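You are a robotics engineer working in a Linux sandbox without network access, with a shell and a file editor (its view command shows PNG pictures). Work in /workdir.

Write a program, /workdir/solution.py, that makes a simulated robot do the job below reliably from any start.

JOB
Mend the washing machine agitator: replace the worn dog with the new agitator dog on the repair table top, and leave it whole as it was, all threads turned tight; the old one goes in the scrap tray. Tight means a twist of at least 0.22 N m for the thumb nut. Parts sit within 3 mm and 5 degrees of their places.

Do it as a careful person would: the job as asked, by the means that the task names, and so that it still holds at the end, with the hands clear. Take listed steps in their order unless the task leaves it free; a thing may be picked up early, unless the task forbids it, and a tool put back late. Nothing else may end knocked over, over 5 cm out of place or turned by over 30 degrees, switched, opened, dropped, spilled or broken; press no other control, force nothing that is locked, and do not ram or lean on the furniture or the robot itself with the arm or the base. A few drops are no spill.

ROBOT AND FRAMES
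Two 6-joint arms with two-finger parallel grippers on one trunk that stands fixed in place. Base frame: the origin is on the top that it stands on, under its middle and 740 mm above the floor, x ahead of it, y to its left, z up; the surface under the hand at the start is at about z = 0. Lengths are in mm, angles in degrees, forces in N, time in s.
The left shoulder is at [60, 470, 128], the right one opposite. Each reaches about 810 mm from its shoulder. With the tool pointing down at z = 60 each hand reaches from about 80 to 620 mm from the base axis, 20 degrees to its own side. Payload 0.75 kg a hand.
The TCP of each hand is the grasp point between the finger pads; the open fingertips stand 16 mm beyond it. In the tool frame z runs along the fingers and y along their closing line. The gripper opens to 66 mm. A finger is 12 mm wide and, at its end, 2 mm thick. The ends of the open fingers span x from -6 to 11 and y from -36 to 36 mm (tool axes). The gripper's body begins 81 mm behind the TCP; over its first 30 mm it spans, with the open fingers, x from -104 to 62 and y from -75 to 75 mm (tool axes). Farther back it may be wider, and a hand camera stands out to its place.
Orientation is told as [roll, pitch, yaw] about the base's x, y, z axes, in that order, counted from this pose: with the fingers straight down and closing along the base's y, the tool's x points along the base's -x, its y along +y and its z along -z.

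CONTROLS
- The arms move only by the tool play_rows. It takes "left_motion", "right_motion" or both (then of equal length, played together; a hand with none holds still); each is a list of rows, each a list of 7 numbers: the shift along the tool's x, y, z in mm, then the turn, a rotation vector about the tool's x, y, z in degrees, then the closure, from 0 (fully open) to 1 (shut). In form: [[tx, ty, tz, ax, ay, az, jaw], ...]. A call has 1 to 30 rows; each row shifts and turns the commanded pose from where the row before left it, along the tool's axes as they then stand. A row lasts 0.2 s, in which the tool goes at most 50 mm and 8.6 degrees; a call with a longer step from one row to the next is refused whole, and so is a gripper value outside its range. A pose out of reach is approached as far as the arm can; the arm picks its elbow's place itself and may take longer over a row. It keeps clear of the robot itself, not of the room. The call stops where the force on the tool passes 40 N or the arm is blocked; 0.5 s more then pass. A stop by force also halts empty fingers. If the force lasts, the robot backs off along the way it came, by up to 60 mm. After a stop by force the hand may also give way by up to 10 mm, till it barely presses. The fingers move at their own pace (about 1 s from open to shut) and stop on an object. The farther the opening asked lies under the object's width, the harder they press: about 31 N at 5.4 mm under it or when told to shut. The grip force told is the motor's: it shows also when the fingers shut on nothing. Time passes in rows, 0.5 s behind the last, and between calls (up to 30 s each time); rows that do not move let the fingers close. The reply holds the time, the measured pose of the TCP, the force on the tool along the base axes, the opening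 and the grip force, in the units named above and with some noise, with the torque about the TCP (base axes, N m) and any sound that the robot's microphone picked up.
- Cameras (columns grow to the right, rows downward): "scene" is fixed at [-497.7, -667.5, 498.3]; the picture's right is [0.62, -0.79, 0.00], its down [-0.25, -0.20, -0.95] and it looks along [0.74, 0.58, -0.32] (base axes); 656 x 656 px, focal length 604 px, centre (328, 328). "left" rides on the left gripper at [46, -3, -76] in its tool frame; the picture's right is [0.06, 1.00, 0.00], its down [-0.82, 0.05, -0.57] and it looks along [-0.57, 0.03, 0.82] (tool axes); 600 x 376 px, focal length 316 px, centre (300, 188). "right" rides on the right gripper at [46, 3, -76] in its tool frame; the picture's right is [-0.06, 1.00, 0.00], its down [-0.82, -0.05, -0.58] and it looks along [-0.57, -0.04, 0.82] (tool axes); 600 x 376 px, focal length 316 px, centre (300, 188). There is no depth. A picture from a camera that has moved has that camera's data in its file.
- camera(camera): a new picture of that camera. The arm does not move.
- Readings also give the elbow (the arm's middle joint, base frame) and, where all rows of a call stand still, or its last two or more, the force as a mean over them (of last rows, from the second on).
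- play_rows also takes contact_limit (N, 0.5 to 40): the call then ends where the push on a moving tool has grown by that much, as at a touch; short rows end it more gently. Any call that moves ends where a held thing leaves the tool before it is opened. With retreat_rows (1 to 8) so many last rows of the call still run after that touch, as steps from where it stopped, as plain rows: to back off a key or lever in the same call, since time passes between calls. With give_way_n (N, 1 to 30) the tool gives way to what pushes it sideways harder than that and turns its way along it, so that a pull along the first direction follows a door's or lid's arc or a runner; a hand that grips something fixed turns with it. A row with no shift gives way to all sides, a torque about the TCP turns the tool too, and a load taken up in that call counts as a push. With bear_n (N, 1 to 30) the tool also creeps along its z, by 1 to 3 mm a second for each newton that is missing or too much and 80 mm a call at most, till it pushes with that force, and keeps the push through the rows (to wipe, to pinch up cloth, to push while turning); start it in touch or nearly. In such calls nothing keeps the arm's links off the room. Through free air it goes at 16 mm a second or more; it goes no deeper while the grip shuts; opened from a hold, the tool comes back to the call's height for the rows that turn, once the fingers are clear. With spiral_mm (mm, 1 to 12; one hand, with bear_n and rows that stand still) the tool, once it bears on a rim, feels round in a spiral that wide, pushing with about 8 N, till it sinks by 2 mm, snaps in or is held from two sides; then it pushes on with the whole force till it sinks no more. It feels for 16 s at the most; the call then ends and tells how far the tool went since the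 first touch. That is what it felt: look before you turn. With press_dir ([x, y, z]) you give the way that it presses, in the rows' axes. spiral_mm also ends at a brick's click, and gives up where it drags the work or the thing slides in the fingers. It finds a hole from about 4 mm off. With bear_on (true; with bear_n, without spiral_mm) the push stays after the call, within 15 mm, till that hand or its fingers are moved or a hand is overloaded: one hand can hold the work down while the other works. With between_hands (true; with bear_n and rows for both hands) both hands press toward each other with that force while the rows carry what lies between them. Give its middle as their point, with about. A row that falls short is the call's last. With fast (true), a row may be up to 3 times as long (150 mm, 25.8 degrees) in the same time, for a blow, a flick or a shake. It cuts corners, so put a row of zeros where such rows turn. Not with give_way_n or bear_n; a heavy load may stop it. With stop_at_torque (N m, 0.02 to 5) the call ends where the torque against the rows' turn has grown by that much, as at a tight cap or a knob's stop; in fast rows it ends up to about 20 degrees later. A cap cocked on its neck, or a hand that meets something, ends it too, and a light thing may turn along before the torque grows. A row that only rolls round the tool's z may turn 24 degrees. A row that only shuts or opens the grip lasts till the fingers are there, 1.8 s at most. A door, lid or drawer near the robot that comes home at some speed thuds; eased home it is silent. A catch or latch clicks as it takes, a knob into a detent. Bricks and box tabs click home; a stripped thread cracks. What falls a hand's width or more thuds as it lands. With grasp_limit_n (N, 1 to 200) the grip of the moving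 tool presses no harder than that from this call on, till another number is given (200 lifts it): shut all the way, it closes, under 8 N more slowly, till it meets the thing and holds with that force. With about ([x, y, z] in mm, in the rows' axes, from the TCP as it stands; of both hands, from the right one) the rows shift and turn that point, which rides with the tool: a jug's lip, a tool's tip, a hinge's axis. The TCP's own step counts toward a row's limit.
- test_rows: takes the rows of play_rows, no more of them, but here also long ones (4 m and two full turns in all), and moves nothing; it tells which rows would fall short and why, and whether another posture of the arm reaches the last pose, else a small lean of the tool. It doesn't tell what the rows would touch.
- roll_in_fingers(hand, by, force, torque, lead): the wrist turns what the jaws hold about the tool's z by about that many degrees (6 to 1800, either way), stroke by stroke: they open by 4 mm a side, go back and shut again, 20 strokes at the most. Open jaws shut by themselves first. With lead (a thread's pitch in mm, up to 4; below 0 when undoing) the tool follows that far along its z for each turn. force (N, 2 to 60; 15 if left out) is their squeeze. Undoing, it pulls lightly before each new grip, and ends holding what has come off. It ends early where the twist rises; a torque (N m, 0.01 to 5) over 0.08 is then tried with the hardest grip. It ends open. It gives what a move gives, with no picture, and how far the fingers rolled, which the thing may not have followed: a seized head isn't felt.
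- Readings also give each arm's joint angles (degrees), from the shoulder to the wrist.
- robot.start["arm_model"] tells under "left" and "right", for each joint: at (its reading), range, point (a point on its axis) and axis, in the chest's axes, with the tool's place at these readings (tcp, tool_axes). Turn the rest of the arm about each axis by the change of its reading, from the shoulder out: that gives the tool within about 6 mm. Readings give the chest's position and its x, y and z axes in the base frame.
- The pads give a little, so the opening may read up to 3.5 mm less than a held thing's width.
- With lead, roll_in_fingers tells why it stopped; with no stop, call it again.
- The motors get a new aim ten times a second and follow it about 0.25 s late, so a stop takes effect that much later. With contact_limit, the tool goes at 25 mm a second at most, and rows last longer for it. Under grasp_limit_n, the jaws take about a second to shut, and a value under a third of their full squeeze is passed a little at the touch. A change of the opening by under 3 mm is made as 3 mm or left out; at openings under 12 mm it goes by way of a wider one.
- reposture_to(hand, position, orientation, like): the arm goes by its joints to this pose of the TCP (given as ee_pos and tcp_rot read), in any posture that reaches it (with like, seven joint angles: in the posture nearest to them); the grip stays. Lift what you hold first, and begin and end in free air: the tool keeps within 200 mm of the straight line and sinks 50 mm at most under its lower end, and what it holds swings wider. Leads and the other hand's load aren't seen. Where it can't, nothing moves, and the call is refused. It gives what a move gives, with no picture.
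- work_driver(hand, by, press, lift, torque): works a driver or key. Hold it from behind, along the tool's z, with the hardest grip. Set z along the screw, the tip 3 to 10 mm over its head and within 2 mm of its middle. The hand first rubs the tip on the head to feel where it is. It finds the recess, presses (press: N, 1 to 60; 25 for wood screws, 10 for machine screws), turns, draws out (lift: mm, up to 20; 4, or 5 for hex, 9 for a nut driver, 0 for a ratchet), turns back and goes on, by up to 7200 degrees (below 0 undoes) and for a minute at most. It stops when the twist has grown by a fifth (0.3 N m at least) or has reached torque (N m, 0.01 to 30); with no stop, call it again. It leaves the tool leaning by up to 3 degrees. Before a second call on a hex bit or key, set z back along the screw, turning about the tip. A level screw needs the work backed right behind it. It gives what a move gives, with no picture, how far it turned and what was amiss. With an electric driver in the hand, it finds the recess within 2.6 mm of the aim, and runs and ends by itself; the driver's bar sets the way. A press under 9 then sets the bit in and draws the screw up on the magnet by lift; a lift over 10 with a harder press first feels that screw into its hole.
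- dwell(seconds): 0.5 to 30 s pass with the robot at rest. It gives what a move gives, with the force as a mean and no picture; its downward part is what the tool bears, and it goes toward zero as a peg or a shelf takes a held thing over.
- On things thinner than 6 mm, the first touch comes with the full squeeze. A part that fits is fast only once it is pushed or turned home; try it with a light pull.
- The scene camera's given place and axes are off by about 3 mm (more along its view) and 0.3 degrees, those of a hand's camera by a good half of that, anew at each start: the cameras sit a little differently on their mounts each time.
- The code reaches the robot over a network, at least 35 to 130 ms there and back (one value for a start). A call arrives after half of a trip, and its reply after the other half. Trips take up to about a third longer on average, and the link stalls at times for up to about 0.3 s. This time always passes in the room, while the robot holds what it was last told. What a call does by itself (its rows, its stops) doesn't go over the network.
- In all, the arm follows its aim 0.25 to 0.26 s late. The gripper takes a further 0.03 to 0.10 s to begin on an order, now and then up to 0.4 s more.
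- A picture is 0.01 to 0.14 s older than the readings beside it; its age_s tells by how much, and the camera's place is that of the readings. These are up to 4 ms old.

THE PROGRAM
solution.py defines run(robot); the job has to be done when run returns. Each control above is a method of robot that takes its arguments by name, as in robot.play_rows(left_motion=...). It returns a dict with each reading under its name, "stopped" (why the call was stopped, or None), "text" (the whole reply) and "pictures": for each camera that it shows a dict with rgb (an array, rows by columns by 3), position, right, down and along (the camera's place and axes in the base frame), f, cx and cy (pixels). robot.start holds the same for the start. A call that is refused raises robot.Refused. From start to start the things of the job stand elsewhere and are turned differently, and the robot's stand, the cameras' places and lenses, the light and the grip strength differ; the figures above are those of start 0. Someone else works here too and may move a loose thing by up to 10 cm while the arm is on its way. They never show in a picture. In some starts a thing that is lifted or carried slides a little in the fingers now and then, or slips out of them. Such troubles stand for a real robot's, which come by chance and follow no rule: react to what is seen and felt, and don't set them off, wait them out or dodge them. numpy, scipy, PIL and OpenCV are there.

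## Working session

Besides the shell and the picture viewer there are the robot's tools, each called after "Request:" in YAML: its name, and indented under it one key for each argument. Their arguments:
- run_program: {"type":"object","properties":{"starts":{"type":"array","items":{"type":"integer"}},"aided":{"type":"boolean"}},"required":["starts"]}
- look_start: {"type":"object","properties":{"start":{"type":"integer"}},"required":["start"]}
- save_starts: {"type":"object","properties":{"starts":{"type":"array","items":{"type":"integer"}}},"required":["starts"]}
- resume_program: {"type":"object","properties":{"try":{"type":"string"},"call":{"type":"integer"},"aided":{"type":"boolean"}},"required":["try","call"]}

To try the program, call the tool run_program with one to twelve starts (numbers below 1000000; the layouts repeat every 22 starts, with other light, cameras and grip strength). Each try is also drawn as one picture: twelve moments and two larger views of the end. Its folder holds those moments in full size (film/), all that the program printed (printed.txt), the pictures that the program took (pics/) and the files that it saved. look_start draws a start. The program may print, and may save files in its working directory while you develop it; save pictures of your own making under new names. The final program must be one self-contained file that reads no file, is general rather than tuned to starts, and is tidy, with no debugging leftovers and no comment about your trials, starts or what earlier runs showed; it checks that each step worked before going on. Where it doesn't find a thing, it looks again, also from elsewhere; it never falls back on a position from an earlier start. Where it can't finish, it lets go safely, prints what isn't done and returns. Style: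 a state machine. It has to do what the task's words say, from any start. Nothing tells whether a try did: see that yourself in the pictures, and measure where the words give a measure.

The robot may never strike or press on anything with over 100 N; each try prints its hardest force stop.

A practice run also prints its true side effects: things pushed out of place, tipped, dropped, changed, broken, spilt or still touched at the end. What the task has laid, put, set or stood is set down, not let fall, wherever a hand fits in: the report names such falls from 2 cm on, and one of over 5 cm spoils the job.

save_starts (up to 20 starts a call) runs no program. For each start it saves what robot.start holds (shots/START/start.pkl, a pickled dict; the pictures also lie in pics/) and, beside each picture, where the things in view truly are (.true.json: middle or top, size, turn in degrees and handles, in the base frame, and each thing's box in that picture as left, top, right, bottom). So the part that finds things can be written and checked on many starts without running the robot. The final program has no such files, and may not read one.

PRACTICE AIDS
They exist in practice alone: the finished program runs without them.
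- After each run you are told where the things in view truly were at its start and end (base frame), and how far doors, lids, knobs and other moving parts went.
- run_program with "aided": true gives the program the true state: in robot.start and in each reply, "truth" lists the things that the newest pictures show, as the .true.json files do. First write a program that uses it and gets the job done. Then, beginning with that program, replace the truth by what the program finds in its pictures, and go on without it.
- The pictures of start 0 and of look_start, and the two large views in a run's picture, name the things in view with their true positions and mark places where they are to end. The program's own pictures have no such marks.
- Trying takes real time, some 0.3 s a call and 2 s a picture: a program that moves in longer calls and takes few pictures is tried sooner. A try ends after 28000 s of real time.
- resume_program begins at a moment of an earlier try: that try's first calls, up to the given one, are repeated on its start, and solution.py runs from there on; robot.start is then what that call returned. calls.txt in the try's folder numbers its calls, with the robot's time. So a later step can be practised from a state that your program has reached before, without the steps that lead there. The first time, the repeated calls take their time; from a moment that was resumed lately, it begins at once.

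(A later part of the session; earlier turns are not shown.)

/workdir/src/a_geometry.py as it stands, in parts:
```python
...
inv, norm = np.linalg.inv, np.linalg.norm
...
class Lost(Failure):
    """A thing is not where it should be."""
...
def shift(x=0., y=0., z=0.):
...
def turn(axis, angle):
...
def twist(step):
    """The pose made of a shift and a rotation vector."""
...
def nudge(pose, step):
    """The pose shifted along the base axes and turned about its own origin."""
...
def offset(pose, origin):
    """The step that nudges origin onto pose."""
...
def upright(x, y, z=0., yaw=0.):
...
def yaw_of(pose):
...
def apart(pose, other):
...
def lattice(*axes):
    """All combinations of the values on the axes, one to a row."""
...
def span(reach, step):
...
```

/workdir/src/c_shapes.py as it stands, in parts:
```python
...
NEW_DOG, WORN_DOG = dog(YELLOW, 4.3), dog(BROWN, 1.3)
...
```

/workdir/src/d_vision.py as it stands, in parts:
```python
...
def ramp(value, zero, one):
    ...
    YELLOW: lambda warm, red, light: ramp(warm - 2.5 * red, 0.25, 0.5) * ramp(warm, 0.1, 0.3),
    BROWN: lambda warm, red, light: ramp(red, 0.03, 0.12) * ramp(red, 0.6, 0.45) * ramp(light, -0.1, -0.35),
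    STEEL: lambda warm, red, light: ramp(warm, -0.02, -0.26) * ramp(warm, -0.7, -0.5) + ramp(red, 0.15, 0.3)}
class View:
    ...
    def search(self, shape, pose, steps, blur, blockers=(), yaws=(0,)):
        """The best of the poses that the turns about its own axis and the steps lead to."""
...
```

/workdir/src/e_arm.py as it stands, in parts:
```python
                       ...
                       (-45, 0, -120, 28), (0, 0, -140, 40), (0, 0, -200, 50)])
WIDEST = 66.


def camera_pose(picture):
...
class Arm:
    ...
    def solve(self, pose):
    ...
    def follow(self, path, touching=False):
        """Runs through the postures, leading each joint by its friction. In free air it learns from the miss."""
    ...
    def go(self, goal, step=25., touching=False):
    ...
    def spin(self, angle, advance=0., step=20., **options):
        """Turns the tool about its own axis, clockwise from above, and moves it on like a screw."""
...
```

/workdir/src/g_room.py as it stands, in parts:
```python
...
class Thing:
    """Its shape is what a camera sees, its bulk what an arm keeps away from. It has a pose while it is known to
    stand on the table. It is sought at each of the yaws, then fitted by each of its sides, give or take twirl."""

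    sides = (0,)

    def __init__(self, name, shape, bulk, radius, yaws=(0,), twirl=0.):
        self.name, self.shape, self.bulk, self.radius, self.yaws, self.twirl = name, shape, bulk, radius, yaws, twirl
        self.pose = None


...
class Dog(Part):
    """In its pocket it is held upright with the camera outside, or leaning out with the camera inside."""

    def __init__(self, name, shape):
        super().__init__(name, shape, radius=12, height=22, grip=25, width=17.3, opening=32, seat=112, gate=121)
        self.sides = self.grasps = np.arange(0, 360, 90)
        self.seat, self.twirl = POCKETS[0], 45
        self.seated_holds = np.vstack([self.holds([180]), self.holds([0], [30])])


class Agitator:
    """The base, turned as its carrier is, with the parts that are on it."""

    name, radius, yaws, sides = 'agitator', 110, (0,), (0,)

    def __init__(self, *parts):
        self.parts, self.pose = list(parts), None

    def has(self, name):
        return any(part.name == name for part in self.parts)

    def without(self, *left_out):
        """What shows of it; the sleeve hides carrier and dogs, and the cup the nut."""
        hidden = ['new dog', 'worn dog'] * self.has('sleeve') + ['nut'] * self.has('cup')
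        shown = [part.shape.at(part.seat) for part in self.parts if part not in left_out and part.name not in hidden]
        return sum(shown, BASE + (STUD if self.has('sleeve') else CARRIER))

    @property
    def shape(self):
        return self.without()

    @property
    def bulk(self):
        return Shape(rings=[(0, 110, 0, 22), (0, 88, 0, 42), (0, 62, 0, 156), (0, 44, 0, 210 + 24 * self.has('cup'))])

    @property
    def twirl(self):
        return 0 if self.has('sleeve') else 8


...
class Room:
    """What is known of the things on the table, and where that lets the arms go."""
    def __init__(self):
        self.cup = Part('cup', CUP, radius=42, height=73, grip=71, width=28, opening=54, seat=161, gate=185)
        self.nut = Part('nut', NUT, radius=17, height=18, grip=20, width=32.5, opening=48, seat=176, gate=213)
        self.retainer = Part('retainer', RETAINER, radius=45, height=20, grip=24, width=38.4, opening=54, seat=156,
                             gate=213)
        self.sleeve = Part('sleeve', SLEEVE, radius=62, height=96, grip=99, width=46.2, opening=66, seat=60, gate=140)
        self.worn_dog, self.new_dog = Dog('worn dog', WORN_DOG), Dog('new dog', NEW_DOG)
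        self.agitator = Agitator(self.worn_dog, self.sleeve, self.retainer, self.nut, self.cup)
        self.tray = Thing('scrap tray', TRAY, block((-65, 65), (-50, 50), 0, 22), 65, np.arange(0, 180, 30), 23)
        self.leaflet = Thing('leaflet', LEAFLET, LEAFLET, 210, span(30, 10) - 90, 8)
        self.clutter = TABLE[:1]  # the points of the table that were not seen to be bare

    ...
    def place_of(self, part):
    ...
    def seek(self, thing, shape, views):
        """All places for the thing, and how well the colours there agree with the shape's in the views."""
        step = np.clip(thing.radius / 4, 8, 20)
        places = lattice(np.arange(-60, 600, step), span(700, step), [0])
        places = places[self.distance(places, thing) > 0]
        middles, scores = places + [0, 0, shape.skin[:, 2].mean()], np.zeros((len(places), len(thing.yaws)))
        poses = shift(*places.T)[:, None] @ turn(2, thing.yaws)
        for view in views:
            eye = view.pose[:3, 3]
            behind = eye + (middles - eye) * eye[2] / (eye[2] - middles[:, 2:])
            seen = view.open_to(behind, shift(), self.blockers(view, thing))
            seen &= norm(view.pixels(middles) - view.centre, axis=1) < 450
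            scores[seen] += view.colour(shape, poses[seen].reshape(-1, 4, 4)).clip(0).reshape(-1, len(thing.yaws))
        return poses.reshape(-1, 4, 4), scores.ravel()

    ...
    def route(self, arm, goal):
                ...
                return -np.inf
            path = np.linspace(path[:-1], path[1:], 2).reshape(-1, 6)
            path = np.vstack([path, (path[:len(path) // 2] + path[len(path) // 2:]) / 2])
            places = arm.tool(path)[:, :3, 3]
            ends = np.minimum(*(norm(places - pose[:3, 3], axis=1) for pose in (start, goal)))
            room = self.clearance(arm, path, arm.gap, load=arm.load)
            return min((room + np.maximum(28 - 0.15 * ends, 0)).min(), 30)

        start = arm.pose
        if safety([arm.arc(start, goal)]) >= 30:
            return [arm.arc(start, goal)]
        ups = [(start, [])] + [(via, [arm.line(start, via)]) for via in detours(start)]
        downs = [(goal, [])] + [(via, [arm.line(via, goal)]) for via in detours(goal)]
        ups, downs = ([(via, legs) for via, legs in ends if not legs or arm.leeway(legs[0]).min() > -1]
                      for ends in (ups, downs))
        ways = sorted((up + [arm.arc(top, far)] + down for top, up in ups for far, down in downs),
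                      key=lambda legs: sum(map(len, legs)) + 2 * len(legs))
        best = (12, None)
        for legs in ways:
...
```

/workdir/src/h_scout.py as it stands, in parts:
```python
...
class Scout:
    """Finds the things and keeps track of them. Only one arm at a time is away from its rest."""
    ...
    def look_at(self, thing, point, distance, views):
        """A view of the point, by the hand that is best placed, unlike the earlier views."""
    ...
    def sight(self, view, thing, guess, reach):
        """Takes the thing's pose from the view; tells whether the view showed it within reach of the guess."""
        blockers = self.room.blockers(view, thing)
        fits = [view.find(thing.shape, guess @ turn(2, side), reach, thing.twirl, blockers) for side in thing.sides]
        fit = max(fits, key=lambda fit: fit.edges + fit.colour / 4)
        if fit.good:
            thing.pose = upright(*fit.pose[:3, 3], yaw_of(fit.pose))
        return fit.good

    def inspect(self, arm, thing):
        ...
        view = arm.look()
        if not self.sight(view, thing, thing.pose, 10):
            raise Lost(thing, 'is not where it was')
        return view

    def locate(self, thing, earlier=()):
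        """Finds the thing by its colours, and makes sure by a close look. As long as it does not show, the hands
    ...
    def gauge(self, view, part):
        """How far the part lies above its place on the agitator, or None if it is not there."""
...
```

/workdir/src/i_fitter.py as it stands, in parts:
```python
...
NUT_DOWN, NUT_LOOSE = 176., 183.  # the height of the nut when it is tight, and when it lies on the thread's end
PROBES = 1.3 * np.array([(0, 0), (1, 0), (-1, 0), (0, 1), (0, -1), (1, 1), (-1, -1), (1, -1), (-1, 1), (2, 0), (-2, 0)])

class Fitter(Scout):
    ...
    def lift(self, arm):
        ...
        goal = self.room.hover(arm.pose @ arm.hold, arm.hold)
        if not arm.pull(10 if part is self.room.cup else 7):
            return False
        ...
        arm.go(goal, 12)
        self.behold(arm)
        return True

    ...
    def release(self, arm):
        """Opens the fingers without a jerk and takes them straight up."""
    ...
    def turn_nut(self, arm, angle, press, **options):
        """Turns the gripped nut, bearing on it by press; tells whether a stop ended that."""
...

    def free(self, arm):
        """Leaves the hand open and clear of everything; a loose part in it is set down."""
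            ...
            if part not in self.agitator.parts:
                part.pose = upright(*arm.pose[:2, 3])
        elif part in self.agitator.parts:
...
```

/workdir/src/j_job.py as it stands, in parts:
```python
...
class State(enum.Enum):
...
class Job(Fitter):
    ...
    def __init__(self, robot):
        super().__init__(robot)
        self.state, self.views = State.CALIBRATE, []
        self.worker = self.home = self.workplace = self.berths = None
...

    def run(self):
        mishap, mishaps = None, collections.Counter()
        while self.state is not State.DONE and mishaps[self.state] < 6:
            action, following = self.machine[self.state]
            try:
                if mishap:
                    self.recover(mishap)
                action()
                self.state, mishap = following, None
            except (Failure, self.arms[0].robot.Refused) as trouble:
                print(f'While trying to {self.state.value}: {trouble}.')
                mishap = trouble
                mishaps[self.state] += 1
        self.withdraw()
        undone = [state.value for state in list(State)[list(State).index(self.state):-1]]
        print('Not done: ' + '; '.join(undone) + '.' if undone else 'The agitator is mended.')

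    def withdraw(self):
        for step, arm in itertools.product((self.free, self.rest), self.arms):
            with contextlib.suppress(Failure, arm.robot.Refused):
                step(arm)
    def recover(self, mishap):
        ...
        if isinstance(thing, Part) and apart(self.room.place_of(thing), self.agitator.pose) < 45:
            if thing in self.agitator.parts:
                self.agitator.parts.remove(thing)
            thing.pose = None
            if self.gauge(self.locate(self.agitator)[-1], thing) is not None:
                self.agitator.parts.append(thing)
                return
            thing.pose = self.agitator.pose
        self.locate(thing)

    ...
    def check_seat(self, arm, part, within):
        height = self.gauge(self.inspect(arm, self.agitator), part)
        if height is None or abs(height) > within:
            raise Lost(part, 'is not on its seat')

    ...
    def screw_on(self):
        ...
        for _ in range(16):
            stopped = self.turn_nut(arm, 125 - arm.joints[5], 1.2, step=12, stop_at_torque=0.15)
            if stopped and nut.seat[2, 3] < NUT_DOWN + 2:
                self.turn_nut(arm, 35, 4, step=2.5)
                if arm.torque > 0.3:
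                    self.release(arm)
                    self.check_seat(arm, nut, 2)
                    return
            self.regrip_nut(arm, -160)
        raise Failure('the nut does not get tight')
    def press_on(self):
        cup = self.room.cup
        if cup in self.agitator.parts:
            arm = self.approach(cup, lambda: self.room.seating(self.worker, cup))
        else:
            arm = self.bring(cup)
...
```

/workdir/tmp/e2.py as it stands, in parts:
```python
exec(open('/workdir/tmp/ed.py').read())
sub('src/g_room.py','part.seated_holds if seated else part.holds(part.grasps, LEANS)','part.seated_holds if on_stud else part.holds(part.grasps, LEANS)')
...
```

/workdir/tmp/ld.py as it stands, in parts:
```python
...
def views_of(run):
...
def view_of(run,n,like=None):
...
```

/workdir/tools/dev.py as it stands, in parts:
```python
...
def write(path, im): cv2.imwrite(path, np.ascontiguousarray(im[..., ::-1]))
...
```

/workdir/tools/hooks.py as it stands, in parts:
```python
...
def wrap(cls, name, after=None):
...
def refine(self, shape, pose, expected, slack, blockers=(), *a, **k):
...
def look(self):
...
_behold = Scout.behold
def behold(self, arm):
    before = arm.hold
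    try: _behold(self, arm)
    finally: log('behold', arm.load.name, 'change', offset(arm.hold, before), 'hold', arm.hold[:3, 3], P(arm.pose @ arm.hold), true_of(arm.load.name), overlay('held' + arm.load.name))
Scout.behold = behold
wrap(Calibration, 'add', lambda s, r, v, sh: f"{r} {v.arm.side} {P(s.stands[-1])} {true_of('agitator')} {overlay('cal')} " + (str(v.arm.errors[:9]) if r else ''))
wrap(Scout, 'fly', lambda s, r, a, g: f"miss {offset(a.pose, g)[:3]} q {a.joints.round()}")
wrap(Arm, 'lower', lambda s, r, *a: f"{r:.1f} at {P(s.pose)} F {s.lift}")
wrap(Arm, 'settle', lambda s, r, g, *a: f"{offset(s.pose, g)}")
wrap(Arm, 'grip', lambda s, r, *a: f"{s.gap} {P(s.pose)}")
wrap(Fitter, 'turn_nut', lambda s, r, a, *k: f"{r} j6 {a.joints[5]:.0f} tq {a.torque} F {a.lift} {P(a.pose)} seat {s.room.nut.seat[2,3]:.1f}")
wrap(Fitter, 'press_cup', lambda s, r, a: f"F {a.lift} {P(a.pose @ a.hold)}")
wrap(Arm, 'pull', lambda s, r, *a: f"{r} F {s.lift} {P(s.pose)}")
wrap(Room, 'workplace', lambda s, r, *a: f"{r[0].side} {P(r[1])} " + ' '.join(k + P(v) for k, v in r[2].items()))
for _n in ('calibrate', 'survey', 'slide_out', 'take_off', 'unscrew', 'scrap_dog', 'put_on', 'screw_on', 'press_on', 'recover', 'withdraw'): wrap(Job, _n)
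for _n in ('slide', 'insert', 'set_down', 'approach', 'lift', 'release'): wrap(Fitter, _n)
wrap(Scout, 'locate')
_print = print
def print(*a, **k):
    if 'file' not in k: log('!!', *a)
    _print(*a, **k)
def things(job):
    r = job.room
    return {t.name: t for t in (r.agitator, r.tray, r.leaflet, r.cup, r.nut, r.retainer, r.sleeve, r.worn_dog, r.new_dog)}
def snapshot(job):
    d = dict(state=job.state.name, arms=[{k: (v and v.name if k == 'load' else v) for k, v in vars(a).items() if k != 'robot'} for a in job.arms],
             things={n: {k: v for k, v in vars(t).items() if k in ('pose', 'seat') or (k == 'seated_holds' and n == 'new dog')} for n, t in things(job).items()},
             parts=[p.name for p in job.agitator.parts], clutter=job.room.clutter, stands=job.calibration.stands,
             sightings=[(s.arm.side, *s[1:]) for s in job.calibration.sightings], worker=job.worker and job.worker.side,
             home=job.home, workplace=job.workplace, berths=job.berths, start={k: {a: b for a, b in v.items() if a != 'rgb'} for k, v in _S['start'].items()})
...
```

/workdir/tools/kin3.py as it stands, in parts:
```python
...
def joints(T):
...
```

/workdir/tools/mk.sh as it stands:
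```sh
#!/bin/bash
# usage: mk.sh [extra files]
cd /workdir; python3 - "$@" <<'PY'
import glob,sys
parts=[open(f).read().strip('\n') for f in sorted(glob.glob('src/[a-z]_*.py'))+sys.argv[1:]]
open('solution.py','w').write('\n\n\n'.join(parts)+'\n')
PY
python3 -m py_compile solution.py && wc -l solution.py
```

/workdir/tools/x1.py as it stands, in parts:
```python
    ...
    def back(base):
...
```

```bash
cd /workdir; cat tmp/ed.py; rm -rf tmp/src_029; cp -r src tmp/src_029; cat > tmp/e30.py <<'E'
exec(open('/workdir/tmp/ed.py').read())
import re
def rep(f, a, b):
    p=[x for x in __import__('glob').glob(f'/workdir/src/{f}_*.py')][0]; s=open(p).read()
    assert s.count(a)==1,(f,a,s.count(a)); open(p,'w').write(s.replace(a,b))
def method(f, name, text):
    p=[x for x in __import__('glob').glob(f'/workdir/src/{f}_*.py')][0]; s=open(p).read()
    m=re.search(rf'\n    def {name}\(.*?(?=\n\n    def |\n\n    @|\n\n\n|\n*\Z)',s,re.S); assert m,name
    open(p,'w').write(s[:m.start()]+('\n'+text.strip('\n') if text else '')+s[m.end()+(0 if text else 1):])
E
cp tmp/e30.py tmp/ed2.py; sed -i 1d tmp/ed2.py; cat > tmp/e30.py <<'E'
exec(open('/workdir/tmp/ed2.py').read())
rep('d',"ramp(red, 0.03, 0.12) * ramp(red, 0.6, 0.45)","ramp(red, -0.1, 0.16) * ramp(red, 0.6, 0.45)")
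method('e','pull','''
    def pull(self, force):
        """Pulls up step by step, with that force at most; tells whether the hand came along with nothing heavy
        hanging on it, and else goes back."""
        start = self.pose
        for height in range(3, 22, 3):
            self.follow(self.solve(shift(z=height) @ start)[None], touching=True)
            if self.lift < -force:
                break
            if self.lift > -LIGHT_PULL and self.pose[2, 3] > start[2, 3] + 5:
                return True
        self.go(start, 2, touching=True)
        return False
''')
rep('e',"WIDEST = 66.\n","WIDEST = 66.\nLIGHT_PULL = 10.  # N, as read: more than the joints' friction, too little to lift the agitator\n")
rep('i',"arm.pull(10 if part is self.room.cup else 7)","arm.pull(LIGHT_PULL if part is self.room.nut else 25)")
rep('g','''It is sought at each of the yaws, then fitted by each of its sides, give or take twirl."""''','''It is sought at each of the yaws, or as it was turned, then fitted by each of its sides,
    give or take twirl."""''')
rep('g',"radius, yaws=(0,), twirl=0.","radius, yaws=None, twirl=0.")
rep('g',"'agitator', 110, (0,), (0,)","'agitator', 110, None, (0,)")
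rep('g','''        middles, scores = places + [0, 0, shape.skin[:, 2].mean()], np.zeros((len(places), len(thing.yaws)))
        poses = shift(*places.T)[:, None] @ turn(2, thing.yaws)
''','''        yaws = thing.yaws or [0 if thing.pose is None else yaw_of(thing.pose)]
        middles, scores = places + [0, 0, shape.skin[:, 2].mean()], np.zeros((len(places), len(yaws)))
        poses = shift(*places.T)[:, None] @ turn(2, yaws)
''')
rep('g',".reshape(-1, len(thing.yaws))",".reshape(-1, len(yaws))")
rep('g',"np.arange(0, 180, 30), 23","range(0, 180, 30), 23")
rep('g',"span(30, 10) - 90, 8","range(-120, -59, 10), 8")
rep('g','''    def __init__(self, name, shape):
        super().__init__(name, shape, radius=12, height=22, grip=25, width=17.3, opening=32, seat=112, gate=121)
        self.sides = self.grasps = np.arange(0, 360, 90)
''','''    def __init__(self, name, shape, sides):
        super().__init__(name, shape, radius=12, height=22, grip=25, width=17.3, opening=32, seat=112, gate=121)
        self.sides, self.grasps = sides, np.arange(0, 360, 90)
''')
rep('g',"Dog('worn dog', WORN_DOG), Dog('new dog', NEW_DOG)","Dog('worn dog', WORN_DOG, (0, 90)), Dog('new dog', NEW_DOG, (0, 90, 180, 270))")
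rep('h',"fit = max(fits, key=lambda fit: fit.edges + fit.colour / 4)","fit = max(fits, key=lambda fit: fit.edges + fit.colour / 4 + 0.08 * (fit is fits[0]))")
rep('h',"thing.pose, 10):","thing.pose, 14):")
method('h','behold','''
    def behold(self, arm):
        """Measures how the load lies in the fingers, where it may have slid down; tells whether that was seen."""
        view, part = arm.look(), arm.load
        steps = lattice(span(6, 1), span(1, 1), [0], [0], span(12, 4), [0])
        poses = shift(z=np.arange(-18, 7))[:, None] @ view.tool @ twist(steps) @ arm.hold
        poses = poses.reshape(-1, 4, 4)
        pose = poses[view.scores(part.shape, poses, view.tool @ arm.hold, 1).argmax()]
        expected = nudge(view.tool @ arm.hold, [0, 0, min(offset(pose, view.tool @ arm.hold)[2] + 3, 0), 0, 0, 0])
        fit = view.refine(part.shape, pose, expected, (3, 1, 1.5, 0.5, 1.5, 0.1 + part.twirl / 45), axes=view.tool)
        if fit.good:
            arm.hold = inv(view.tool) @ fit.pose
        return fit.good

    def mounted(self, part):
        """Looks from several sides whether the part is on the agitator, and notes what was seen."""
        agitator, views = self.agitator, []
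        others = [other for other in agitator.parts if other is not part]
        agitator.parts = others + [part]
        for _ in range(3):
            view = self.look_at(agitator, self.room.place_of(part)[:3, 3], 220, views)
            if view and self.sight(view, agitator, agitator.pose, 20) and self.gauge(view, part) is not None:
                part.pose = None
                return True
            views += [view] if view else []
        agitator.parts = others
        self.locate(agitator)
        return False
''')
rep('i','''            self.behold(arm)
            goal = self.agitator''','''            if not self.behold(arm):
                raise Lost(part, 'lies askew in the fingers')
            goal = self.agitator''')
rep('i','''        start = arm.pose
        arm.heard.clear()
''','''        start = arm.pose
''')
rep('i',"part.pose = upright(*arm.pose[:2, 3])","part.pose = upright(*arm.pose[:2, 3], yaw=yaw_of(arm.pose @ arm.hold))")
rep('i','''    def free(self, arm):''','''    def tighten_nut(self, arm):
        """Turns the nut on by small steps, bearing on it so that the base stays; tells whether the twist got firm."""
        self.turn_nut(arm, 20, 4, step=2.5)
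        for _ in range(5):
            if arm.torque < FIRM_TWIST:
                arm.spin(7, step=2.5)
        return arm.torque > FIRM_TWIST - 0.07

    def free(self, arm):''')
rep('i',"PROBES =","FIRM_TWIST = 0.46  # N m, as read: the 0.22 asked for, the wrist's friction and a margin\nPROBES =")
rep('j','''            if thing in self.agitator.parts:
                self.agitator.parts.remove(thing)
            thing.pose = None
            if self.gauge(self.locate(self.agitator)[-1], thing) is not None:
                self.agitator.parts.append(thing)
                return
            thing.pose = self.agitator.pose
''','''            thing.pose = self.room.place_of(thing) * [[1], [1], [0], [1]] + np.diag([0, 0, 1, 0])
            if self.mounted(thing):
                return
''')
rep('j',"height is None or abs(height) > within","height is None or height > within")
rep('j','''125 - arm.joints[5], 1.2, step=12, stop_at_torque=0.15)
            if stopped and nut.seat[2, 3] < NUT_DOWN + 2:
                self.turn_nut(arm, 35, 4, step=2.5)
                if arm.torque > 0.3:
                    self.release(arm)
                    self.check_seat(arm, nut, 2)
                    return
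''','''112 - arm.joints[5], 1.2, step=12, stop_at_torque=0.15)
            if stopped and nut.seat[2, 3] < NUT_DOWN + 2 and self.tighten_nut(arm):
                nut.seat = shift(z=NUT_DOWN)
                self.release(arm)
                self.check_seat(arm, nut, 3)
                return
''')
rep('j','''        cup = self.room.cup
        if cup in''','''        cup = self.room.cup
        for arm in self.arms:
            arm.heard.clear()
        if cup in''')
E
python3 tmp/e30.py; grep -n "def recover" -A16 src/j_job.py
```

```text
def sub(path, old, new):
    s=open('/workdir/'+path).read()
    assert s.count(old)==1, (path, s.count(old), old[:70])
    open('/workdir/'+path,'w').write(s.replace(old,new))
def between(path, first, last, new):
    """replace from first up to (not including) last"""
    s=open('/workdir/'+path).read()
    assert s.count(first)==1, (path, s.count(first), first[:70])
    i=s.index(first); j=s.index(last,i+1) if last else len(s)
    open('/workdir/'+path,'w').write(s[:i]+new+s[j:])
67:    def recover(self, mishap):
68-        if not self.worker:
69-            return
70-        for arm in self.arms:
71-            self.free(arm)
72-        thing = mishap.thing if isinstance(mishap, Lost) else self.agitator
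73-        if isinstance(thing, Part) and apart(self.room.place_of(thing), self.agitator.pose) < 45:
74-            thing.pose = self.room.place_of(thing) * [[1], [1], [0], [1]] + np.diag([0, 0, 1, 0])
75-            if self.mounted(thing):
76-                return
77-        self.locate(thing)
78-
79-    def calibrate(self):
80-        views = [view for arm in self.arms for view in self.sweep(arm)]
81-        self.guess(self.agitator, CUP.at(self.room.cup.seat), views)
82-        self.calibration.stands.append(self.agitator.pose)
83-        self.learn(views)
```

```bash
cd /workdir; cat > tmp/e31.py <<'E'
exec(open('/workdir/tmp/ed2.py').read())
method('h','mounted','''
    def mounted(self, part):
        """Looks from several sides whether the part is on the agitator, and notes what was seen."""
        agitator, place, views = self.agitator, self.agitator.pose @ part.seat, []
        others = [other for other in agitator.parts if other is not part]
        agitator.parts, part.pose = others + [part], None
        for _ in range(3):
            view = self.look_at(agitator, place[:3, 3], 220, views)
            if view and self.sight(view, agitator, agitator.pose, 20) and self.gauge(view, part) is not None:
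                return True
            views += [view] if view else []
        agitator.parts, part.pose = others, upright(*place[:2, 3], yaw=yaw_of(place))
        return False
''')
method('j','run','''
    def run(self):
        mishaps = collections.Counter()
        while self.state is not State.DONE and mishaps[self.state] < 6:
            action, following = self.machine[self.state]
            try:
                if self.doubtful:
                    self.recover()
                action()
                self.state = following
            except (Failure, self.arms[0].robot.Refused) as trouble:
                print(f'While trying to {self.state.value}: {trouble}.')
                mishaps[self.state] += 1
                thing = trouble.thing if isinstance(trouble, Lost) else self.agitator
                if self.worker and thing not in self.doubtful:
                    self.doubtful.append(thing)
        self.withdraw()
        undone = [state.value for state in list(State)[list(State).index(self.state):-1]]
        print('Not done: ' + '; '.join(undone) + '.' if undone else 'The agitator is mended.')
''')
method('j','recover','''
    def recover(self):
        """Frees the hands, and finds again each thing whose place is in doubt."""
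        for arm in self.arms:
            self.free(arm)
        while self.doubtful:
            thing = self.doubtful[-1]
            near = isinstance(thing, Part) and apart(self.room.place_of(thing), self.agitator.pose) < 45
            if not (near and self.mounted(thing)):
                self.locate(thing)
            self.doubtful.pop()
''')
rep('j',"self.state, self.views = State.CALIBRATE, []","self.state, self.views, self.doubtful = State.CALIBRATE, [], []")
s=open('/workdir/tools/hooks.py').read()
s=s.replace("    try: _behold(self, arm)\n","    try: return _behold(self, arm)\n")
s=s.replace("wrap(Scout, 'locate')","wrap(Scout, 'locate'); wrap(Scout, 'mounted')\nwrap(Fitter, 'tighten_nut', lambda s, r, a: f'{r} j6 {a.joints[5]:.0f} tq {a.torque} F {a.lift}')")
open('/workdir/tools/hooks.py','w').write(s)
E
python3 tmp/e31.py; tools/mk.sh tools/hooks.py
cat > tmp/t6.py <<'E'
exec(open('/workdir/tmp/ld.py').read())
import re,time
# replay behold offline
R=Room(); T={t.name:t for t in (R.cup,R.nut,R.retainer,R.sleeve,R.worn_dog,R.new_dog)}
for run in ('029_start17','029_start2','029_start9'):
    V=views_of(run)
    for l in open(f'/workdir/runs/{run}/out.txt'):
        m=re.search(r'behold (.*) change \[([^]]*)\].*#(\d+) e(\S+) c(\S+)',l)
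        if not m: continue
        v=view_of(run,int(m[3])); a=v.arm; a.load=T[m[1]]; a.look=lambda:v; h=a.hold; t=time.time()
        g=Scout.behold(None,a)
        d=offset(a.hold,h)-np.array(m[2].split(),float)
        if not g or abs(d).max()>.5: print(run,m[3],m[1],g,offset(a.hold,h),'was',m[2],f'{time.time()-t:.2f}')
E
python3 tmp/t6.py
```

```text
1797 solution.py
029_start2 69 worn dog True [-3.94 -0.8   5.88 -0.22 -0.33 -0.34] was -0.27 -0.75  0.54  0.02 -0.12 -0.37 0.06
029_start2 76 worn dog True [ 0.28 -0.14 -0.61  0.1  -0.26  0.33] was  0.  0.  0.  0. -0. -0. 0.05
029_start2 84 worn dog False [ 0.  0.  0. -0.  0.  0.] was  0.  0.  0. -0.  0.  0. 0.05
029_start9 62 worn dog True [-0.72  0.21  0.81 -0.05 -0.17  0.12] was  0.15  0.19 -0.36 -0.06  0.2   0.21 0.06
029_start9 63 worn dog True [-1.62  0.23  2.49 -0.06  0.11 -0.14] was  0.  0.  0.  0. -0. -0. 0.06
```

```bash
cd /workdir; cat > tmp/e32.py <<'E'
exec(open('/workdir/tmp/ed2.py').read())
method('h','behold','''
    def behold(self, arm):
        """Measures how the load lies in the fingers, where it may have slid down; tells whether that was seen."""
        view, part = arm.look(), arm.load
        before, steps = view.tool @ arm.hold, lattice(span(3, 1), span(1, 1), [0], [0], span(12, 4), [0])
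        poses = (shift(z=np.arange(-18, 5))[:, None] @ view.tool @ twist(steps) @ arm.hold).reshape(-1, 4, 4)
        pose = poses[np.argmax(view.scores(part.shape, poses, before, 1) - norm(offset(poses, before), axis=1) / 300)]
        expected = shift(z=min(pose[2, 3] - before[2, 3] + 2, 0)) @ before
        fit = view.refine(part.shape, pose, expected, (3, 1, 1.5, 0.5, 1.5, 0.1 + part.twirl / 45), axes=view.tool)
        if fit.good:
            arm.hold = inv(view.tool) @ fit.pose
        return fit.good
''')
E
python3 tmp/e32.py; python3 tmp/t6.py;  tools/mk.sh tools/hooks.py; free -m
```

```text
029_start17 75 new dog True [ 0.67 -0.01 -0.12 -0.19  2.   -0.44] was  1.21 -0.03 -1.81 -0.17 -0.24 -0.22 0.05
029_start2 68 worn dog True [ 0.63 -0.85 -0.27  0.04  0.15 -0.2 ] was  1.36 -0.83 -1.1   0.03  0.75 -0.15 0.04
029_start2 69 worn dog True [-0.9   0.09  1.44 -0.03 -0.24 -0.24] was -0.27 -0.75  0.54  0.02 -0.12 -0.37 0.04
029_start2 76 worn dog True [ 0.29 -0.14 -0.63  0.1  -0.26  0.33] was  0.  0.  0.  0. -0. -0. 0.04
029_start9 63 worn dog True [-1.63  0.24  2.5  -0.05  0.11 -0.13] was  0.  0.  0.  0. -0. -0. 0.04
029_start9 72 worn dog True [-0.08  0.99  0.08  0.05 -0.42 -0.38] was -0.51  0.93  1.62  0.24  2.13 -0.09 0.05
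029_start9 79 new dog True [-1.    0.29  0.71 -0.07  0.55 -0.22] was -0.47  0.33  0.05 -0.12  0.91 -0.3  0.05
1796 solution.py
               total        used        free      shared  buff/cache   available
Mem:            3984         426        3259          13         530        3558
Swap:              0           0           0
```

Request:
run_program:
  starts: [1,3,4,5,7,8,11,12,14,15,16,18]
  aided: true

```text
start 1: the program ran to its end; ended at 607 s after 390 calls; force stops 0; side effects: ag dog3 is still touched; picture: runs/030_start1/film.png
truly, at the start (base frame, mm): agitator base middle [142.0, 231.0, 105.0], turned -90.0 degrees; thrust ring middle [142.0, 231.0, 57.0], turned -90.0 degrees; auger sleeve middle [142.0, 231.0, 108.0], turned -90.0 degrees; retainer plate middle [142.0, 231.0, 166.0], turned -90.0 degrees; softener cup middle [142.0, 231.0, 198.0], turned -90.0 degrees; scrap top [253.0, 484.0, 4.0], turned -64.0 degrees; scrap tray middle [253.0, 484.0, 11.0], turned -64.0 degrees; leaflet middle [411.0, -129.0, 133.0], turned -75.0 degrees
truly, at the end (base frame, mm): agitator base middle [204.0, 211.0, 105.0], turned -89.0 degrees; thrust ring middle [204.0, 211.0, 58.0], turned -89.0 degrees; dog carrier middle [204.0, 211.0, 113.0], turned -89.0 degrees; agitator dog middle [204.0, 183.0, 123.0], turned -89.0 degrees; agitator dog middle [232.0, 212.0, 123.0], turned 1.0 degrees; agitator dog middle [204.0, 239.0, 123.0], turned 91.0 degrees; agitator dog middle [262.0, 470.0, 346.0], turned 0.0 degrees; auger sleeve middle [442.0, 272.0, 48.0], turned -30.0 degrees; retainer plate middle [442.0, 470.0, 10.0], turned -30.0 degrees; thumb nut middle [343.0, 598.0, 9.0], turned 90.0 degrees; softener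 cup middle [318.0, 345.0, 37.0], turned 30.0 degrees; worn dog middle [250.0, 482.0, 15.0], turned 176.0 degrees; scrap top [253.0, 484.0, 4.0], turned -64.0 degrees; scrap tray middle [253.0, 484.0, 11.0], turned -64.0 degrees
While trying to set in the new dog: the new dog meets something above the table.
While trying to set in the new dog: the new dog meets something above the table.
While trying to set in the new dog: the new dog meets something above the table.
While trying to set in the new dog: the new dog meets something above the table.
While trying to set in the new dog: the new dog meets something above the table.
While trying to set in the new dog: the new dog meets something above the table.
Not done: set in the new dog; put on the sleeve; put on the retainer; screw the nut tight; press on the cup; slide the agitator back.

start 3: the program ran to its end; ended at 1048 s after 713 calls; force stops 0; side effects: none; picture: runs/030_start3/film.png
truly, at the start (base frame, mm): agitator base middle [103.0, 222.0, 105.0], turned -113.0 degrees; thrust ring middle [103.0, 222.0, 57.0], turned -113.0 degrees; agitator dog middle [271.0, -76.0, 11.0], turned -169.0 degrees; auger sleeve middle [103.0, 222.0, 108.0], turned -113.0 degrees; retainer plate middle [103.0, 222.0, 166.0], turned -113.0 degrees; softener cup middle [103.0, 222.0, 198.0], turned -113.0 degrees; scrap top [260.0, 537.0, 4.0], turned -111.0 degrees; leaflet middle [420.0, -197.0, 133.0], turned -97.0 degrees; scrap tray middle [260.0, 537.0, 11.0], turned -111.0 degrees
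truly, at the end (base frame, mm): agitator base middle [104.0, 223.0, 105.0], turned -115.0 degrees; thrust ring middle [105.0, 222.0, 57.0], turned -116.0 degrees; auger sleeve middle [105.0, 223.0, 108.0], turned -107.0 degrees; softener cup middle [104.0, 223.0, 198.0], turned -107.0 degrees; worn dog middle [260.0, 536.0, 15.0], turned -171.0 degrees; scrap top [260.0, 537.0, 4.0], turned -111.0 degrees; scrap tray middle [260.0, 537.0, 11.0], turned -111.0 degrees; leaflet middle [420.0, -197.0, 133.0], turned -97.0 degrees
The agitator is mended.

start 4: the program ran to its end; ended at 1008 s after 722 calls; force stops 0; side effects: none; picture: runs/030_start4/film.png
truly, at the start (base frame, mm): agitator base middle [131.0, -230.0, 105.0], turned -128.0 degrees; thrust ring middle [131.0, -230.0, 57.0], turned -128.0 degrees; auger sleeve middle [131.0, -230.0, 108.0], turned -128.0 degrees; retainer plate middle [131.0, -230.0, 166.0], turned -128.0 degrees; softener cup middle [131.0, -230.0, 198.0], turned -128.0 degrees; scrap top [146.0, 127.0, 4.0], turned -123.0 degrees; leaflet middle [441.0, -528.0, 133.0], turned -92.0 degrees; washer parts box middle [530.0, 320.0, 40.0], turned -78.0 degrees
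truly, at the end (base frame, mm): agitator base middle [132.0, -229.0, 105.0], turned -128.0 degrees; thrust ring middle [131.0, -229.0, 57.0], turned -129.0 degrees; auger sleeve middle [131.0, -230.0, 108.0], turned -134.0 degrees; retainer plate middle [132.0, -229.0, 166.0], turned -131.0 degrees; softener cup middle [132.0, -229.0, 198.0], turned -133.0 degrees; worn dog middle [146.0, 125.0, 15.0], turned -152.0 degrees; scrap top [146.0, 127.0, 4.0], turned -123.0 degrees; leaflet middle [441.0, -528.0, 133.0], turned -92.0 degrees
While trying to set in the new dog: the new dog is not on its seat.
The agitator is mended.

start 5: the program ran to its end; ended at 1002 s after 691 calls; force stops 0; side effects: none; picture: runs/030_start5/film.png
truly, at the start (base frame, mm): agitator base middle [107.0, -213.0, 105.0], turned -58.0 degrees; thrust ring middle [107.0, -213.0, 57.0], turned -58.0 degrees; agitator dog middle [270.0, -486.0, 11.0], turned -122.0 degrees; auger sleeve middle [107.0, -213.0, 108.0], turned -58.0 degrees; retainer plate middle [107.0, -213.0, 166.0], turned -58.0 degrees; softener cup middle [107.0, -213.0, 198.0], turned -58.0 degrees; scrap top [204.0, 95.0, 4.0], turned -87.0 degrees; leaflet middle [440.0, -599.0, 133.0], turned -90.0 degrees; washer parts box middle [530.0, 320.0, 40.0], turned -78.0 degrees
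truly, at the end (base frame, mm): agitator base middle [106.0, -213.0, 105.0], turned -59.0 degrees; thrust ring middle [106.0, -213.0, 57.0], turned -60.0 degrees; auger sleeve middle [106.0, -213.0, 108.0], turned -59.0 degrees; retainer plate middle [106.0, -213.0, 166.0], turned -59.0 degrees; softener cup middle [106.0, -213.0, 198.0], turned -58.0 degrees; worn dog middle [205.0, 73.0, 15.0], turned -88.0 degrees; scrap top [204.0, 95.0, 4.0], turned -87.0 degrees; leaflet middle [440.0, -599.0, 133.0], turned -90.0 degrees; washer parts box middle [530.0, 320.0, 40.0], turned -78.0 degrees
The agitator is mended.

start 7: the program ran to its end; ended at 1032 s after 705 calls; force stops 0; side effects: none; picture: runs/030_start7/film.png
truly, at the start (base frame, mm): agitator base middle [203.0, 244.0, 105.0], turned -55.0 degrees; thrust ring middle [203.0, 244.0, 57.0], turned -55.0 degrees; agitator dog middle [212.0, -98.0, 11.0], turned 154.0 degrees; auger sleeve middle [203.0, 244.0, 108.0], turned -55.0 degrees; retainer plate middle [203.0, 244.0, 166.0], turned -55.0 degrees; softener cup middle [203.0, 244.0, 198.0], turned -55.0 degrees; scrap top [270.0, 486.0, 4.0], turned -80.0 degrees; scrap tray middle [270.0, 486.0, 11.0], turned -80.0 degrees; leaflet middle [429.0, -154.0, 133.0], turned -98.0 degrees
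truly, at the end (base frame, mm): agitator base middle [202.0, 246.0, 105.0], turned -56.0 degrees; thrust ring middle [202.0, 246.0, 57.0], turned -56.0 degrees; auger sleeve middle [202.0, 246.0, 108.0], turned -56.0 degrees; retainer plate middle [202.0, 246.0, 166.0], turned -57.0 degrees; softener cup middle [202.0, 246.0, 198.0], turned -55.0 degrees; worn dog middle [277.0, 486.0, 15.0], turned -170.0 degrees; scrap top [270.0, 486.0, 4.0], turned -80.0 degrees; scrap tray middle [270.0, 486.0, 11.0], turned -80.0 degrees
While trying to take off the cup: the cup meets something above the table.
While trying to unscrew the nut: the nut is not seen on the stud.
While trying to unscrew the nut: the nut is not seen on the stud.
The agitator is mended.

start 8: the program ran to its end; ended at 956 s after 698 calls; force stops 0; side effects: none; picture: runs/030_start8/film.png
truly, at the start (base frame, mm): agitator base middle [166.0, 186.0, 105.0], turned -106.0 degrees; thrust ring middle [166.0, 186.0, 57.0], turned -106.0 degrees; agitator dog middle [140.0, 11.0, 11.0], turned 71.0 degrees; auger sleeve middle [166.0, 186.0, 108.0], turned -106.0 degrees; retainer plate middle [166.0, 186.0, 166.0], turned -106.0 degrees; softener cup middle [166.0, 186.0, 198.0], turned -106.0 degrees; scrap top [364.0, 425.0, 4.0], turned -63.0 degrees; scrap tray middle [364.0, 425.0, 11.0], turned -63.0 degrees
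truly, at the end (base frame, mm): agitator base middle [168.0, 187.0, 105.0], turned -105.0 degrees; thrust ring middle [169.0, 188.0, 58.0], turned -105.0 degrees; auger sleeve middle [169.0, 188.0, 108.0], turned -105.0 degrees; retainer plate middle [168.0, 188.0, 166.0], turned -105.0 degrees; softener cup middle [168.0, 187.0, 198.0], turned -104.0 degrees; worn dog middle [362.0, 426.0, 15.0], turned 177.0 degrees; scrap top [364.0, 425.0, 4.0], turned -63.0 degrees; scrap tray middle [364.0, 425.0, 11.0], turned -63.0 degrees
The agitator is mended.

start 11: the program ran to its end; ended at 1124 s after 774 calls; force stops 0; side effects: none; picture: runs/030_start11/film.png
truly, at the start (base frame, mm): agitator base middle [77.0, 231.0, 105.0], turned -143.0 degrees; thrust ring middle [77.0, 231.0, 57.0], turned -143.0 degrees; agitator dog middle [217.0, -67.0, 11.0], turned 102.0 degrees; auger sleeve middle [77.0, 231.0, 108.0], turned -143.0 degrees; retainer plate middle [77.0, 231.0, 166.0], turned -143.0 degrees; softener cup middle [77.0, 231.0, 198.0], turned -143.0 degrees; scrap top [239.0, 477.0, 4.0], turned -87.0 degrees; scrap tray middle [239.0, 477.0, 11.0], turned -87.0 degrees; leaflet middle [472.0, -136.0, 133.0], turned -73.0 degrees
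truly, at the end (base frame, mm): agitator base middle [76.0, 234.0, 105.0], turned -142.0 degrees; thrust ring middle [76.0, 234.0, 57.0], turned -142.0 degrees; auger sleeve middle [76.0, 234.0, 108.0], turned -141.0 degrees; retainer plate middle [76.0, 234.0, 166.0], turned -140.0 degrees; softener cup middle [76.0, 234.0, 198.0], turned -142.0 degrees; worn dog middle [246.0, 476.0, 15.0], turned -177.0 degrees; scrap top [239.0, 477.0, 4.0], turned -87.0 degrees; scrap tray middle [239.0, 477.0, 11.0], turned -87.0 degrees
While trying to set in the new dog: the new dog is not on its seat.
While trying to screw the nut tight: the nut is not where it was.
The agitator is mended.

start 12: the program ran to its end; ended at 647 s after 242 calls; force stops 0; side effects: none; picture: runs/030_start12/film.png
truly, at the start (base frame, mm): agitator base middle [195.0, 7.0, 105.0], turned -106.0 degrees; thrust ring middle [195.0, 7.0, 57.0], turned -106.0 degrees; agitator dog middle [235.0, -280.0, 11.0], turned 149.0 degrees; auger sleeve middle [195.0, 7.0, 108.0], turned -106.0 degrees; retainer plate middle [195.0, 7.0, 166.0], turned -106.0 degrees; softener cup middle [195.0, 7.0, 198.0], turned -106.0 degrees; scrap top [313.0, 289.0, 4.0], turned -83.0 degrees; scrap tray middle [313.0, 289.0, 11.0], turned -83.0 degrees; leaflet middle [448.0, -371.0, 133.0], turned -91.0 degrees
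truly, at the end (base frame, mm): agitator base middle [197.0, 8.0, 105.0], turned -106.0 degrees; thrust ring middle [197.0, 8.0, 57.0], turned -106.0 degrees; agitator dog middle [235.0, -280.0, 11.0], turned 149.0 degrees; auger sleeve middle [197.0, 8.0, 108.0], turned -106.0 degrees; retainer plate middle [197.0, 8.0, 166.0], turned -106.0 degrees; thumb nut middle [197.0, 8.0, 185.0], turned -106.0 degrees; softener cup middle [124.0, 246.0, 42.0], turned -140.0 degrees; leaflet middle [448.0, -371.0, 133.0], turned -91.0 degrees; scrap tray middle [313.0, 289.0, 11.0], turned -83.0 degrees
While trying to take off the cup: the cup is stuck.
While trying to take off the cup: the cup has left the fingers.
While trying to take off the cup: the cup cannot be found.
While trying to take off the cup: the cup cannot be found.
While trying to take off the cup: the cup cannot be found.
While trying to take off the cup: the left arm was stopped: out of reach.
Not done: take off the cup; slide the agitator to where a hand can work on it; unscrew the nut; take off the retainer; take off the sleeve; put the worn dog in the scrap tray; set in the new dog; put on the sleeve; put on the retainer; screw the nut tight; press on the cup; slide the agitator back.

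start 14: the program ran to its end; ended at 185 s after 85 calls; force stops 7, the hardest at 70 N; side effects: ag cup is still touched; picture: runs/030_start14/film.png
truly, at the start (base frame, mm): agitator base middle [91.0, 212.0, 105.0], turned -125.0 degrees; thrust ring middle [91.0, 212.0, 57.0], turned -125.0 degrees; agitator dog middle [161.0, -62.0, 11.0], turned -134.0 degrees; auger sleeve middle [91.0, 212.0, 108.0], turned -125.0 degrees; retainer plate middle [91.0, 212.0, 166.0], turned -125.0 degrees; softener cup middle [91.0, 212.0, 198.0], turned -125.0 degrees; scrap top [229.0, 458.0, 4.0], turned -96.0 degrees; leaflet middle [362.0, -219.0, 133.0], turned -104.0 degrees; scrap tray middle [229.0, 458.0, 11.0], turned -96.0 degrees
truly, at the end (base frame, mm): agitator base middle [91.0, 213.0, 105.0], turned -125.0 degrees; thrust ring middle [91.0, 213.0, 57.0], turned -125.0 degrees; agitator dog middle [161.0, -62.0, 11.0], turned -134.0 degrees; auger sleeve middle [91.0, 213.0, 108.0], turned -125.0 degrees; retainer plate middle [91.0, 213.0, 166.0], turned -125.0 degrees; thumb nut middle [91.0, 213.0, 185.0], turned -125.0 degrees; softener cup middle [275.0, 464.0, 329.0], turned -152.0 degrees; scrap top [229.0, 458.0, 4.0], turned -96.0 degrees; scrap tray middle [229.0, 458.0, 11.0], turned -96.0 degrees; leaflet middle [362.0, -219.0, 133.0], turned -104.0 degrees; washer parts box middle [480.0, 670.0, 40.0], turned -78.0 degrees
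While trying to take off the cup: the left arm was stopped: stopped in row 18 (left hand): the force on the tool passed its limit at 53 N (the readings are from after the stop); the commanded pose is now the measured one.
While trying to take off the cup: the left arm was stopped: stopped in row 3 (left hand): the force on the tool passed its limit at 46 N (the readings are from after the stop); the commanded pose is now the measured one.
While trying to take off the cup: the left arm was stopped: stopped in row 4 (left hand): the force on the tool passed its limit at 70 N (the readings are from after the stop); the commanded pose is now the measured one.
While trying to take off the cup: the left arm was stopped: stopped in row 4 (left hand): the force on the tool passed its limit at 47 N (the readings are from after the stop); the commanded pose is now the measured one.
While trying to take off the cup: the left arm was stopped: stopped in row 4 (left hand): the force on the tool passed its limit at 55 N (the readings are from after the stop); the commanded pose is now the measured one.
While trying to take off the cup: the left arm was stopped: stopped in row 4 (left hand): the force on the tool passed its limit at 40 N (the readings are from after the stop); the commanded pose is now the measured one.
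Not done: take off the cup; slide the agitator to where a hand can work on it; unscrew the nut; take off the retainer; take off the sleeve; put the worn dog in the scrap tray; set in the new dog; put on the sleeve; put on the retainer; screw the nut tight; press on the cup; slide the agitator back.

start 15: the program ran to its end; ended at 1056 s after 508 calls; force stops 0; side effects: none; picture: runs/030_start15/film.png
truly, at the start (base frame, mm): agitator base middle [216.0, -103.0, 105.0], turned -117.0 degrees; thrust ring middle [216.0, -103.0, 57.0], turned -117.0 degrees; agitator dog middle [240.0, -401.0, 11.0], turned 45.0 degrees; auger sleeve middle [216.0, -103.0, 108.0], turned -117.0 degrees; retainer plate middle [216.0, -103.0, 166.0], turned -117.0 degrees; softener cup middle [216.0, -103.0, 198.0], turned -117.0 degrees; scrap top [166.0, 227.0, 4.0], turned -113.0 degrees; leaflet middle [390.0, -488.0, 133.0], turned -95.0 degrees; washer parts box middle [530.0, 420.0, 40.0], turned -78.0 degrees; scrap tray middle [166.0, 227.0, 11.0], turned -113.0 degrees
truly, at the end (base frame, mm): agitator base middle [238.0, -138.0, 105.0], turned -117.0 degrees; thrust ring middle [238.0, -138.0, 58.0], turned -117.0 degrees; dog carrier middle [237.0, -137.0, 113.0], turned -117.0 degrees; agitator dog middle [225.0, -162.0, 123.0], turned -117.0 degrees; agitator dog middle [262.0, -150.0, 123.0], turned -27.0 degrees; agitator dog middle [250.0, -112.0, 123.0], turned 63.0 degrees; agitator dog middle [240.0, -401.0, 11.0], turned 45.0 degrees; auger sleeve middle [445.0, -175.0, 48.0], turned -117.0 degrees; retainer plate middle [190.0, -602.0, 10.0], turned 123.0 degrees; thumb nut middle [140.0, -299.0, 9.0], turned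 -122.0 degrees; softener cup middle [414.0, -23.0, 37.0], turned 123.0 degrees; worn dog middle [213.0, -125.0, 123.0], turned 153.0 degrees; scrap top [166.0, 227.0, 4.0], turned -113.0 degrees; leaflet middle [390.0, -488.0, 133.0], turned -95.0 degrees; washer parts box middle [530.0, 420.0, 40.0], turned -78.0 degrees; scrap tray middle [166.0, 227.0, 11.0], turned -113.0 degrees
While trying to take off the sleeve: there is no clear way for the right arm.
While trying to take off the sleeve: the agitator cannot be found.
While trying to take off the sleeve: the agitator cannot be found.
While trying to take off the sleeve: the agitator cannot be found.
While trying to take off the sleeve: the agitator cannot be found.
While trying to take off the sleeve: the agitator cannot be found.
Not done: take off the sleeve; put the worn dog in the scrap tray; set in the new dog; put on the sleeve; put on the retainer; screw the nut tight; press on the cup; slide the agitator back.

start 16: the program ran to its end; ended at 1038 s after 745 calls; force stops 0; side effects: none; picture: runs/030_start16/film.png
truly, at the start (base frame, mm): agitator base middle [150.0, 235.0, 105.0], turned -68.0 degrees; thrust ring middle [150.0, 235.0, 57.0], turned -68.0 degrees; agitator dog middle [176.0, -31.0, 11.0], turned 168.0 degrees; auger sleeve middle [150.0, 235.0, 108.0], turned -68.0 degrees; retainer plate middle [150.0, 235.0, 166.0], turned -68.0 degrees; softener cup middle [150.0, 235.0, 198.0], turned -68.0 degrees; scrap top [288.0, 500.0, 4.0], turned -128.0 degrees; scrap tray middle [288.0, 500.0, 11.0], turned -128.0 degrees; leaflet middle [392.0, -224.0, 133.0], turned -75.0 degrees
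truly, at the end (base frame, mm): agitator base middle [150.0, 236.0, 105.0], turned -67.0 degrees; thrust ring middle [150.0, 235.0, 57.0], turned -68.0 degrees; auger sleeve middle [150.0, 235.0, 108.0], turned -71.0 degrees; retainer plate middle [150.0, 236.0, 166.0], turned -75.0 degrees; softener cup middle [150.0, 236.0, 198.0], turned -73.0 degrees; worn dog middle [286.0, 496.0, 15.0], turned -158.0 degrees; scrap top [288.0, 500.0, 4.0], turned -128.0 degrees; scrap tray middle [288.0, 500.0, 11.0], turned -128.0 degrees; leaflet middle [392.0, -224.0, 133.0], turned -75.0 degrees
While trying to put on the retainer: the retainer is not where it was.
The agitator is mended.

start 18: the program ran to its end; ended at 737 s after 454 calls; force stops 0; side effects: none; picture: runs/030_start18/film.png
truly, at the start (base frame, mm): agitator base middle [211.0, -142.0, 105.0], turned -57.0 degrees; thrust ring middle [211.0, -142.0, 57.0], turned -57.0 degrees; agitator dog middle [19.0, -205.0, 11.0], turned 105.0 degrees; auger sleeve middle [211.0, -142.0, 108.0], turned -57.0 degrees; retainer plate middle [211.0, -142.0, 166.0], turned -57.0 degrees; softener cup middle [211.0, -142.0, 198.0], turned -57.0 degrees; scrap top [299.0, 141.0, 4.0], turned -84.0 degrees; leaflet middle [525.0, -411.0, 133.0], turned -87.0 degrees; washer parts box middle [530.0, 420.0, 40.0], turned -78.0 degrees
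truly, at the end (base frame, mm): agitator base middle [224.0, -274.0, 105.0], turned -54.0 degrees; thrust ring middle [225.0, -274.0, 58.0], turned -54.0 degrees; dog carrier middle [224.0, -274.0, 113.0], turned -54.0 degrees; agitator dog middle [240.0, -297.0, 123.0], turned -54.0 degrees; agitator dog middle [246.0, -258.0, 123.0], turned 36.0 degrees; agitator dog middle [208.0, -252.0, 123.0], turned 126.0 degrees; agitator dog middle [19.0, -205.0, 11.0], turned 105.0 degrees; auger sleeve middle [297.0, -499.0, 48.0], turned -114.0 degrees; retainer plate middle [313.0, -53.0, 10.0], turned 53.0 degrees; thumb nut middle [175.0, -596.0, 9.0], turned -57.0 degrees; softener cup middle [464.0, -96.0, 37.0], turned -56.0 degrees; worn dog middle [304.0, 124.0, 15.0], turned -85.0 degrees; scrap top [299.0, 141.0, 4.0], turned -84.0 degrees
While trying to put the worn dog in the scrap tray: the worn dog was missed by the fingers.
While trying to put the worn dog in the scrap tray: the worn dog was missed by the fingers.
While trying to put the worn dog in the scrap tray: the worn dog was missed by the fingers.
While trying to put the worn dog in the scrap tray: the worn dog was missed by the fingers.
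While trying to set in the new dog: row 1 steps farther than a row can; nothing moved.
While trying to set in the new dog: row 1 steps farther than a row can; nothing moved.
While trying to set in the new dog: row 1 steps farther than a row can; nothing moved.
While trying to set in the new dog: row 1 steps farther than a row can; nothing moved.
While trying to set in the new dog: row 1 steps farther than a row can; nothing moved.
While trying to set in the new dog: row 1 steps farther than a row can; nothing moved.
Not done: set in the new dog; put on the sleeve; put on the retainer; screw the nut tight; press on the cup; slide the agitator back.
```

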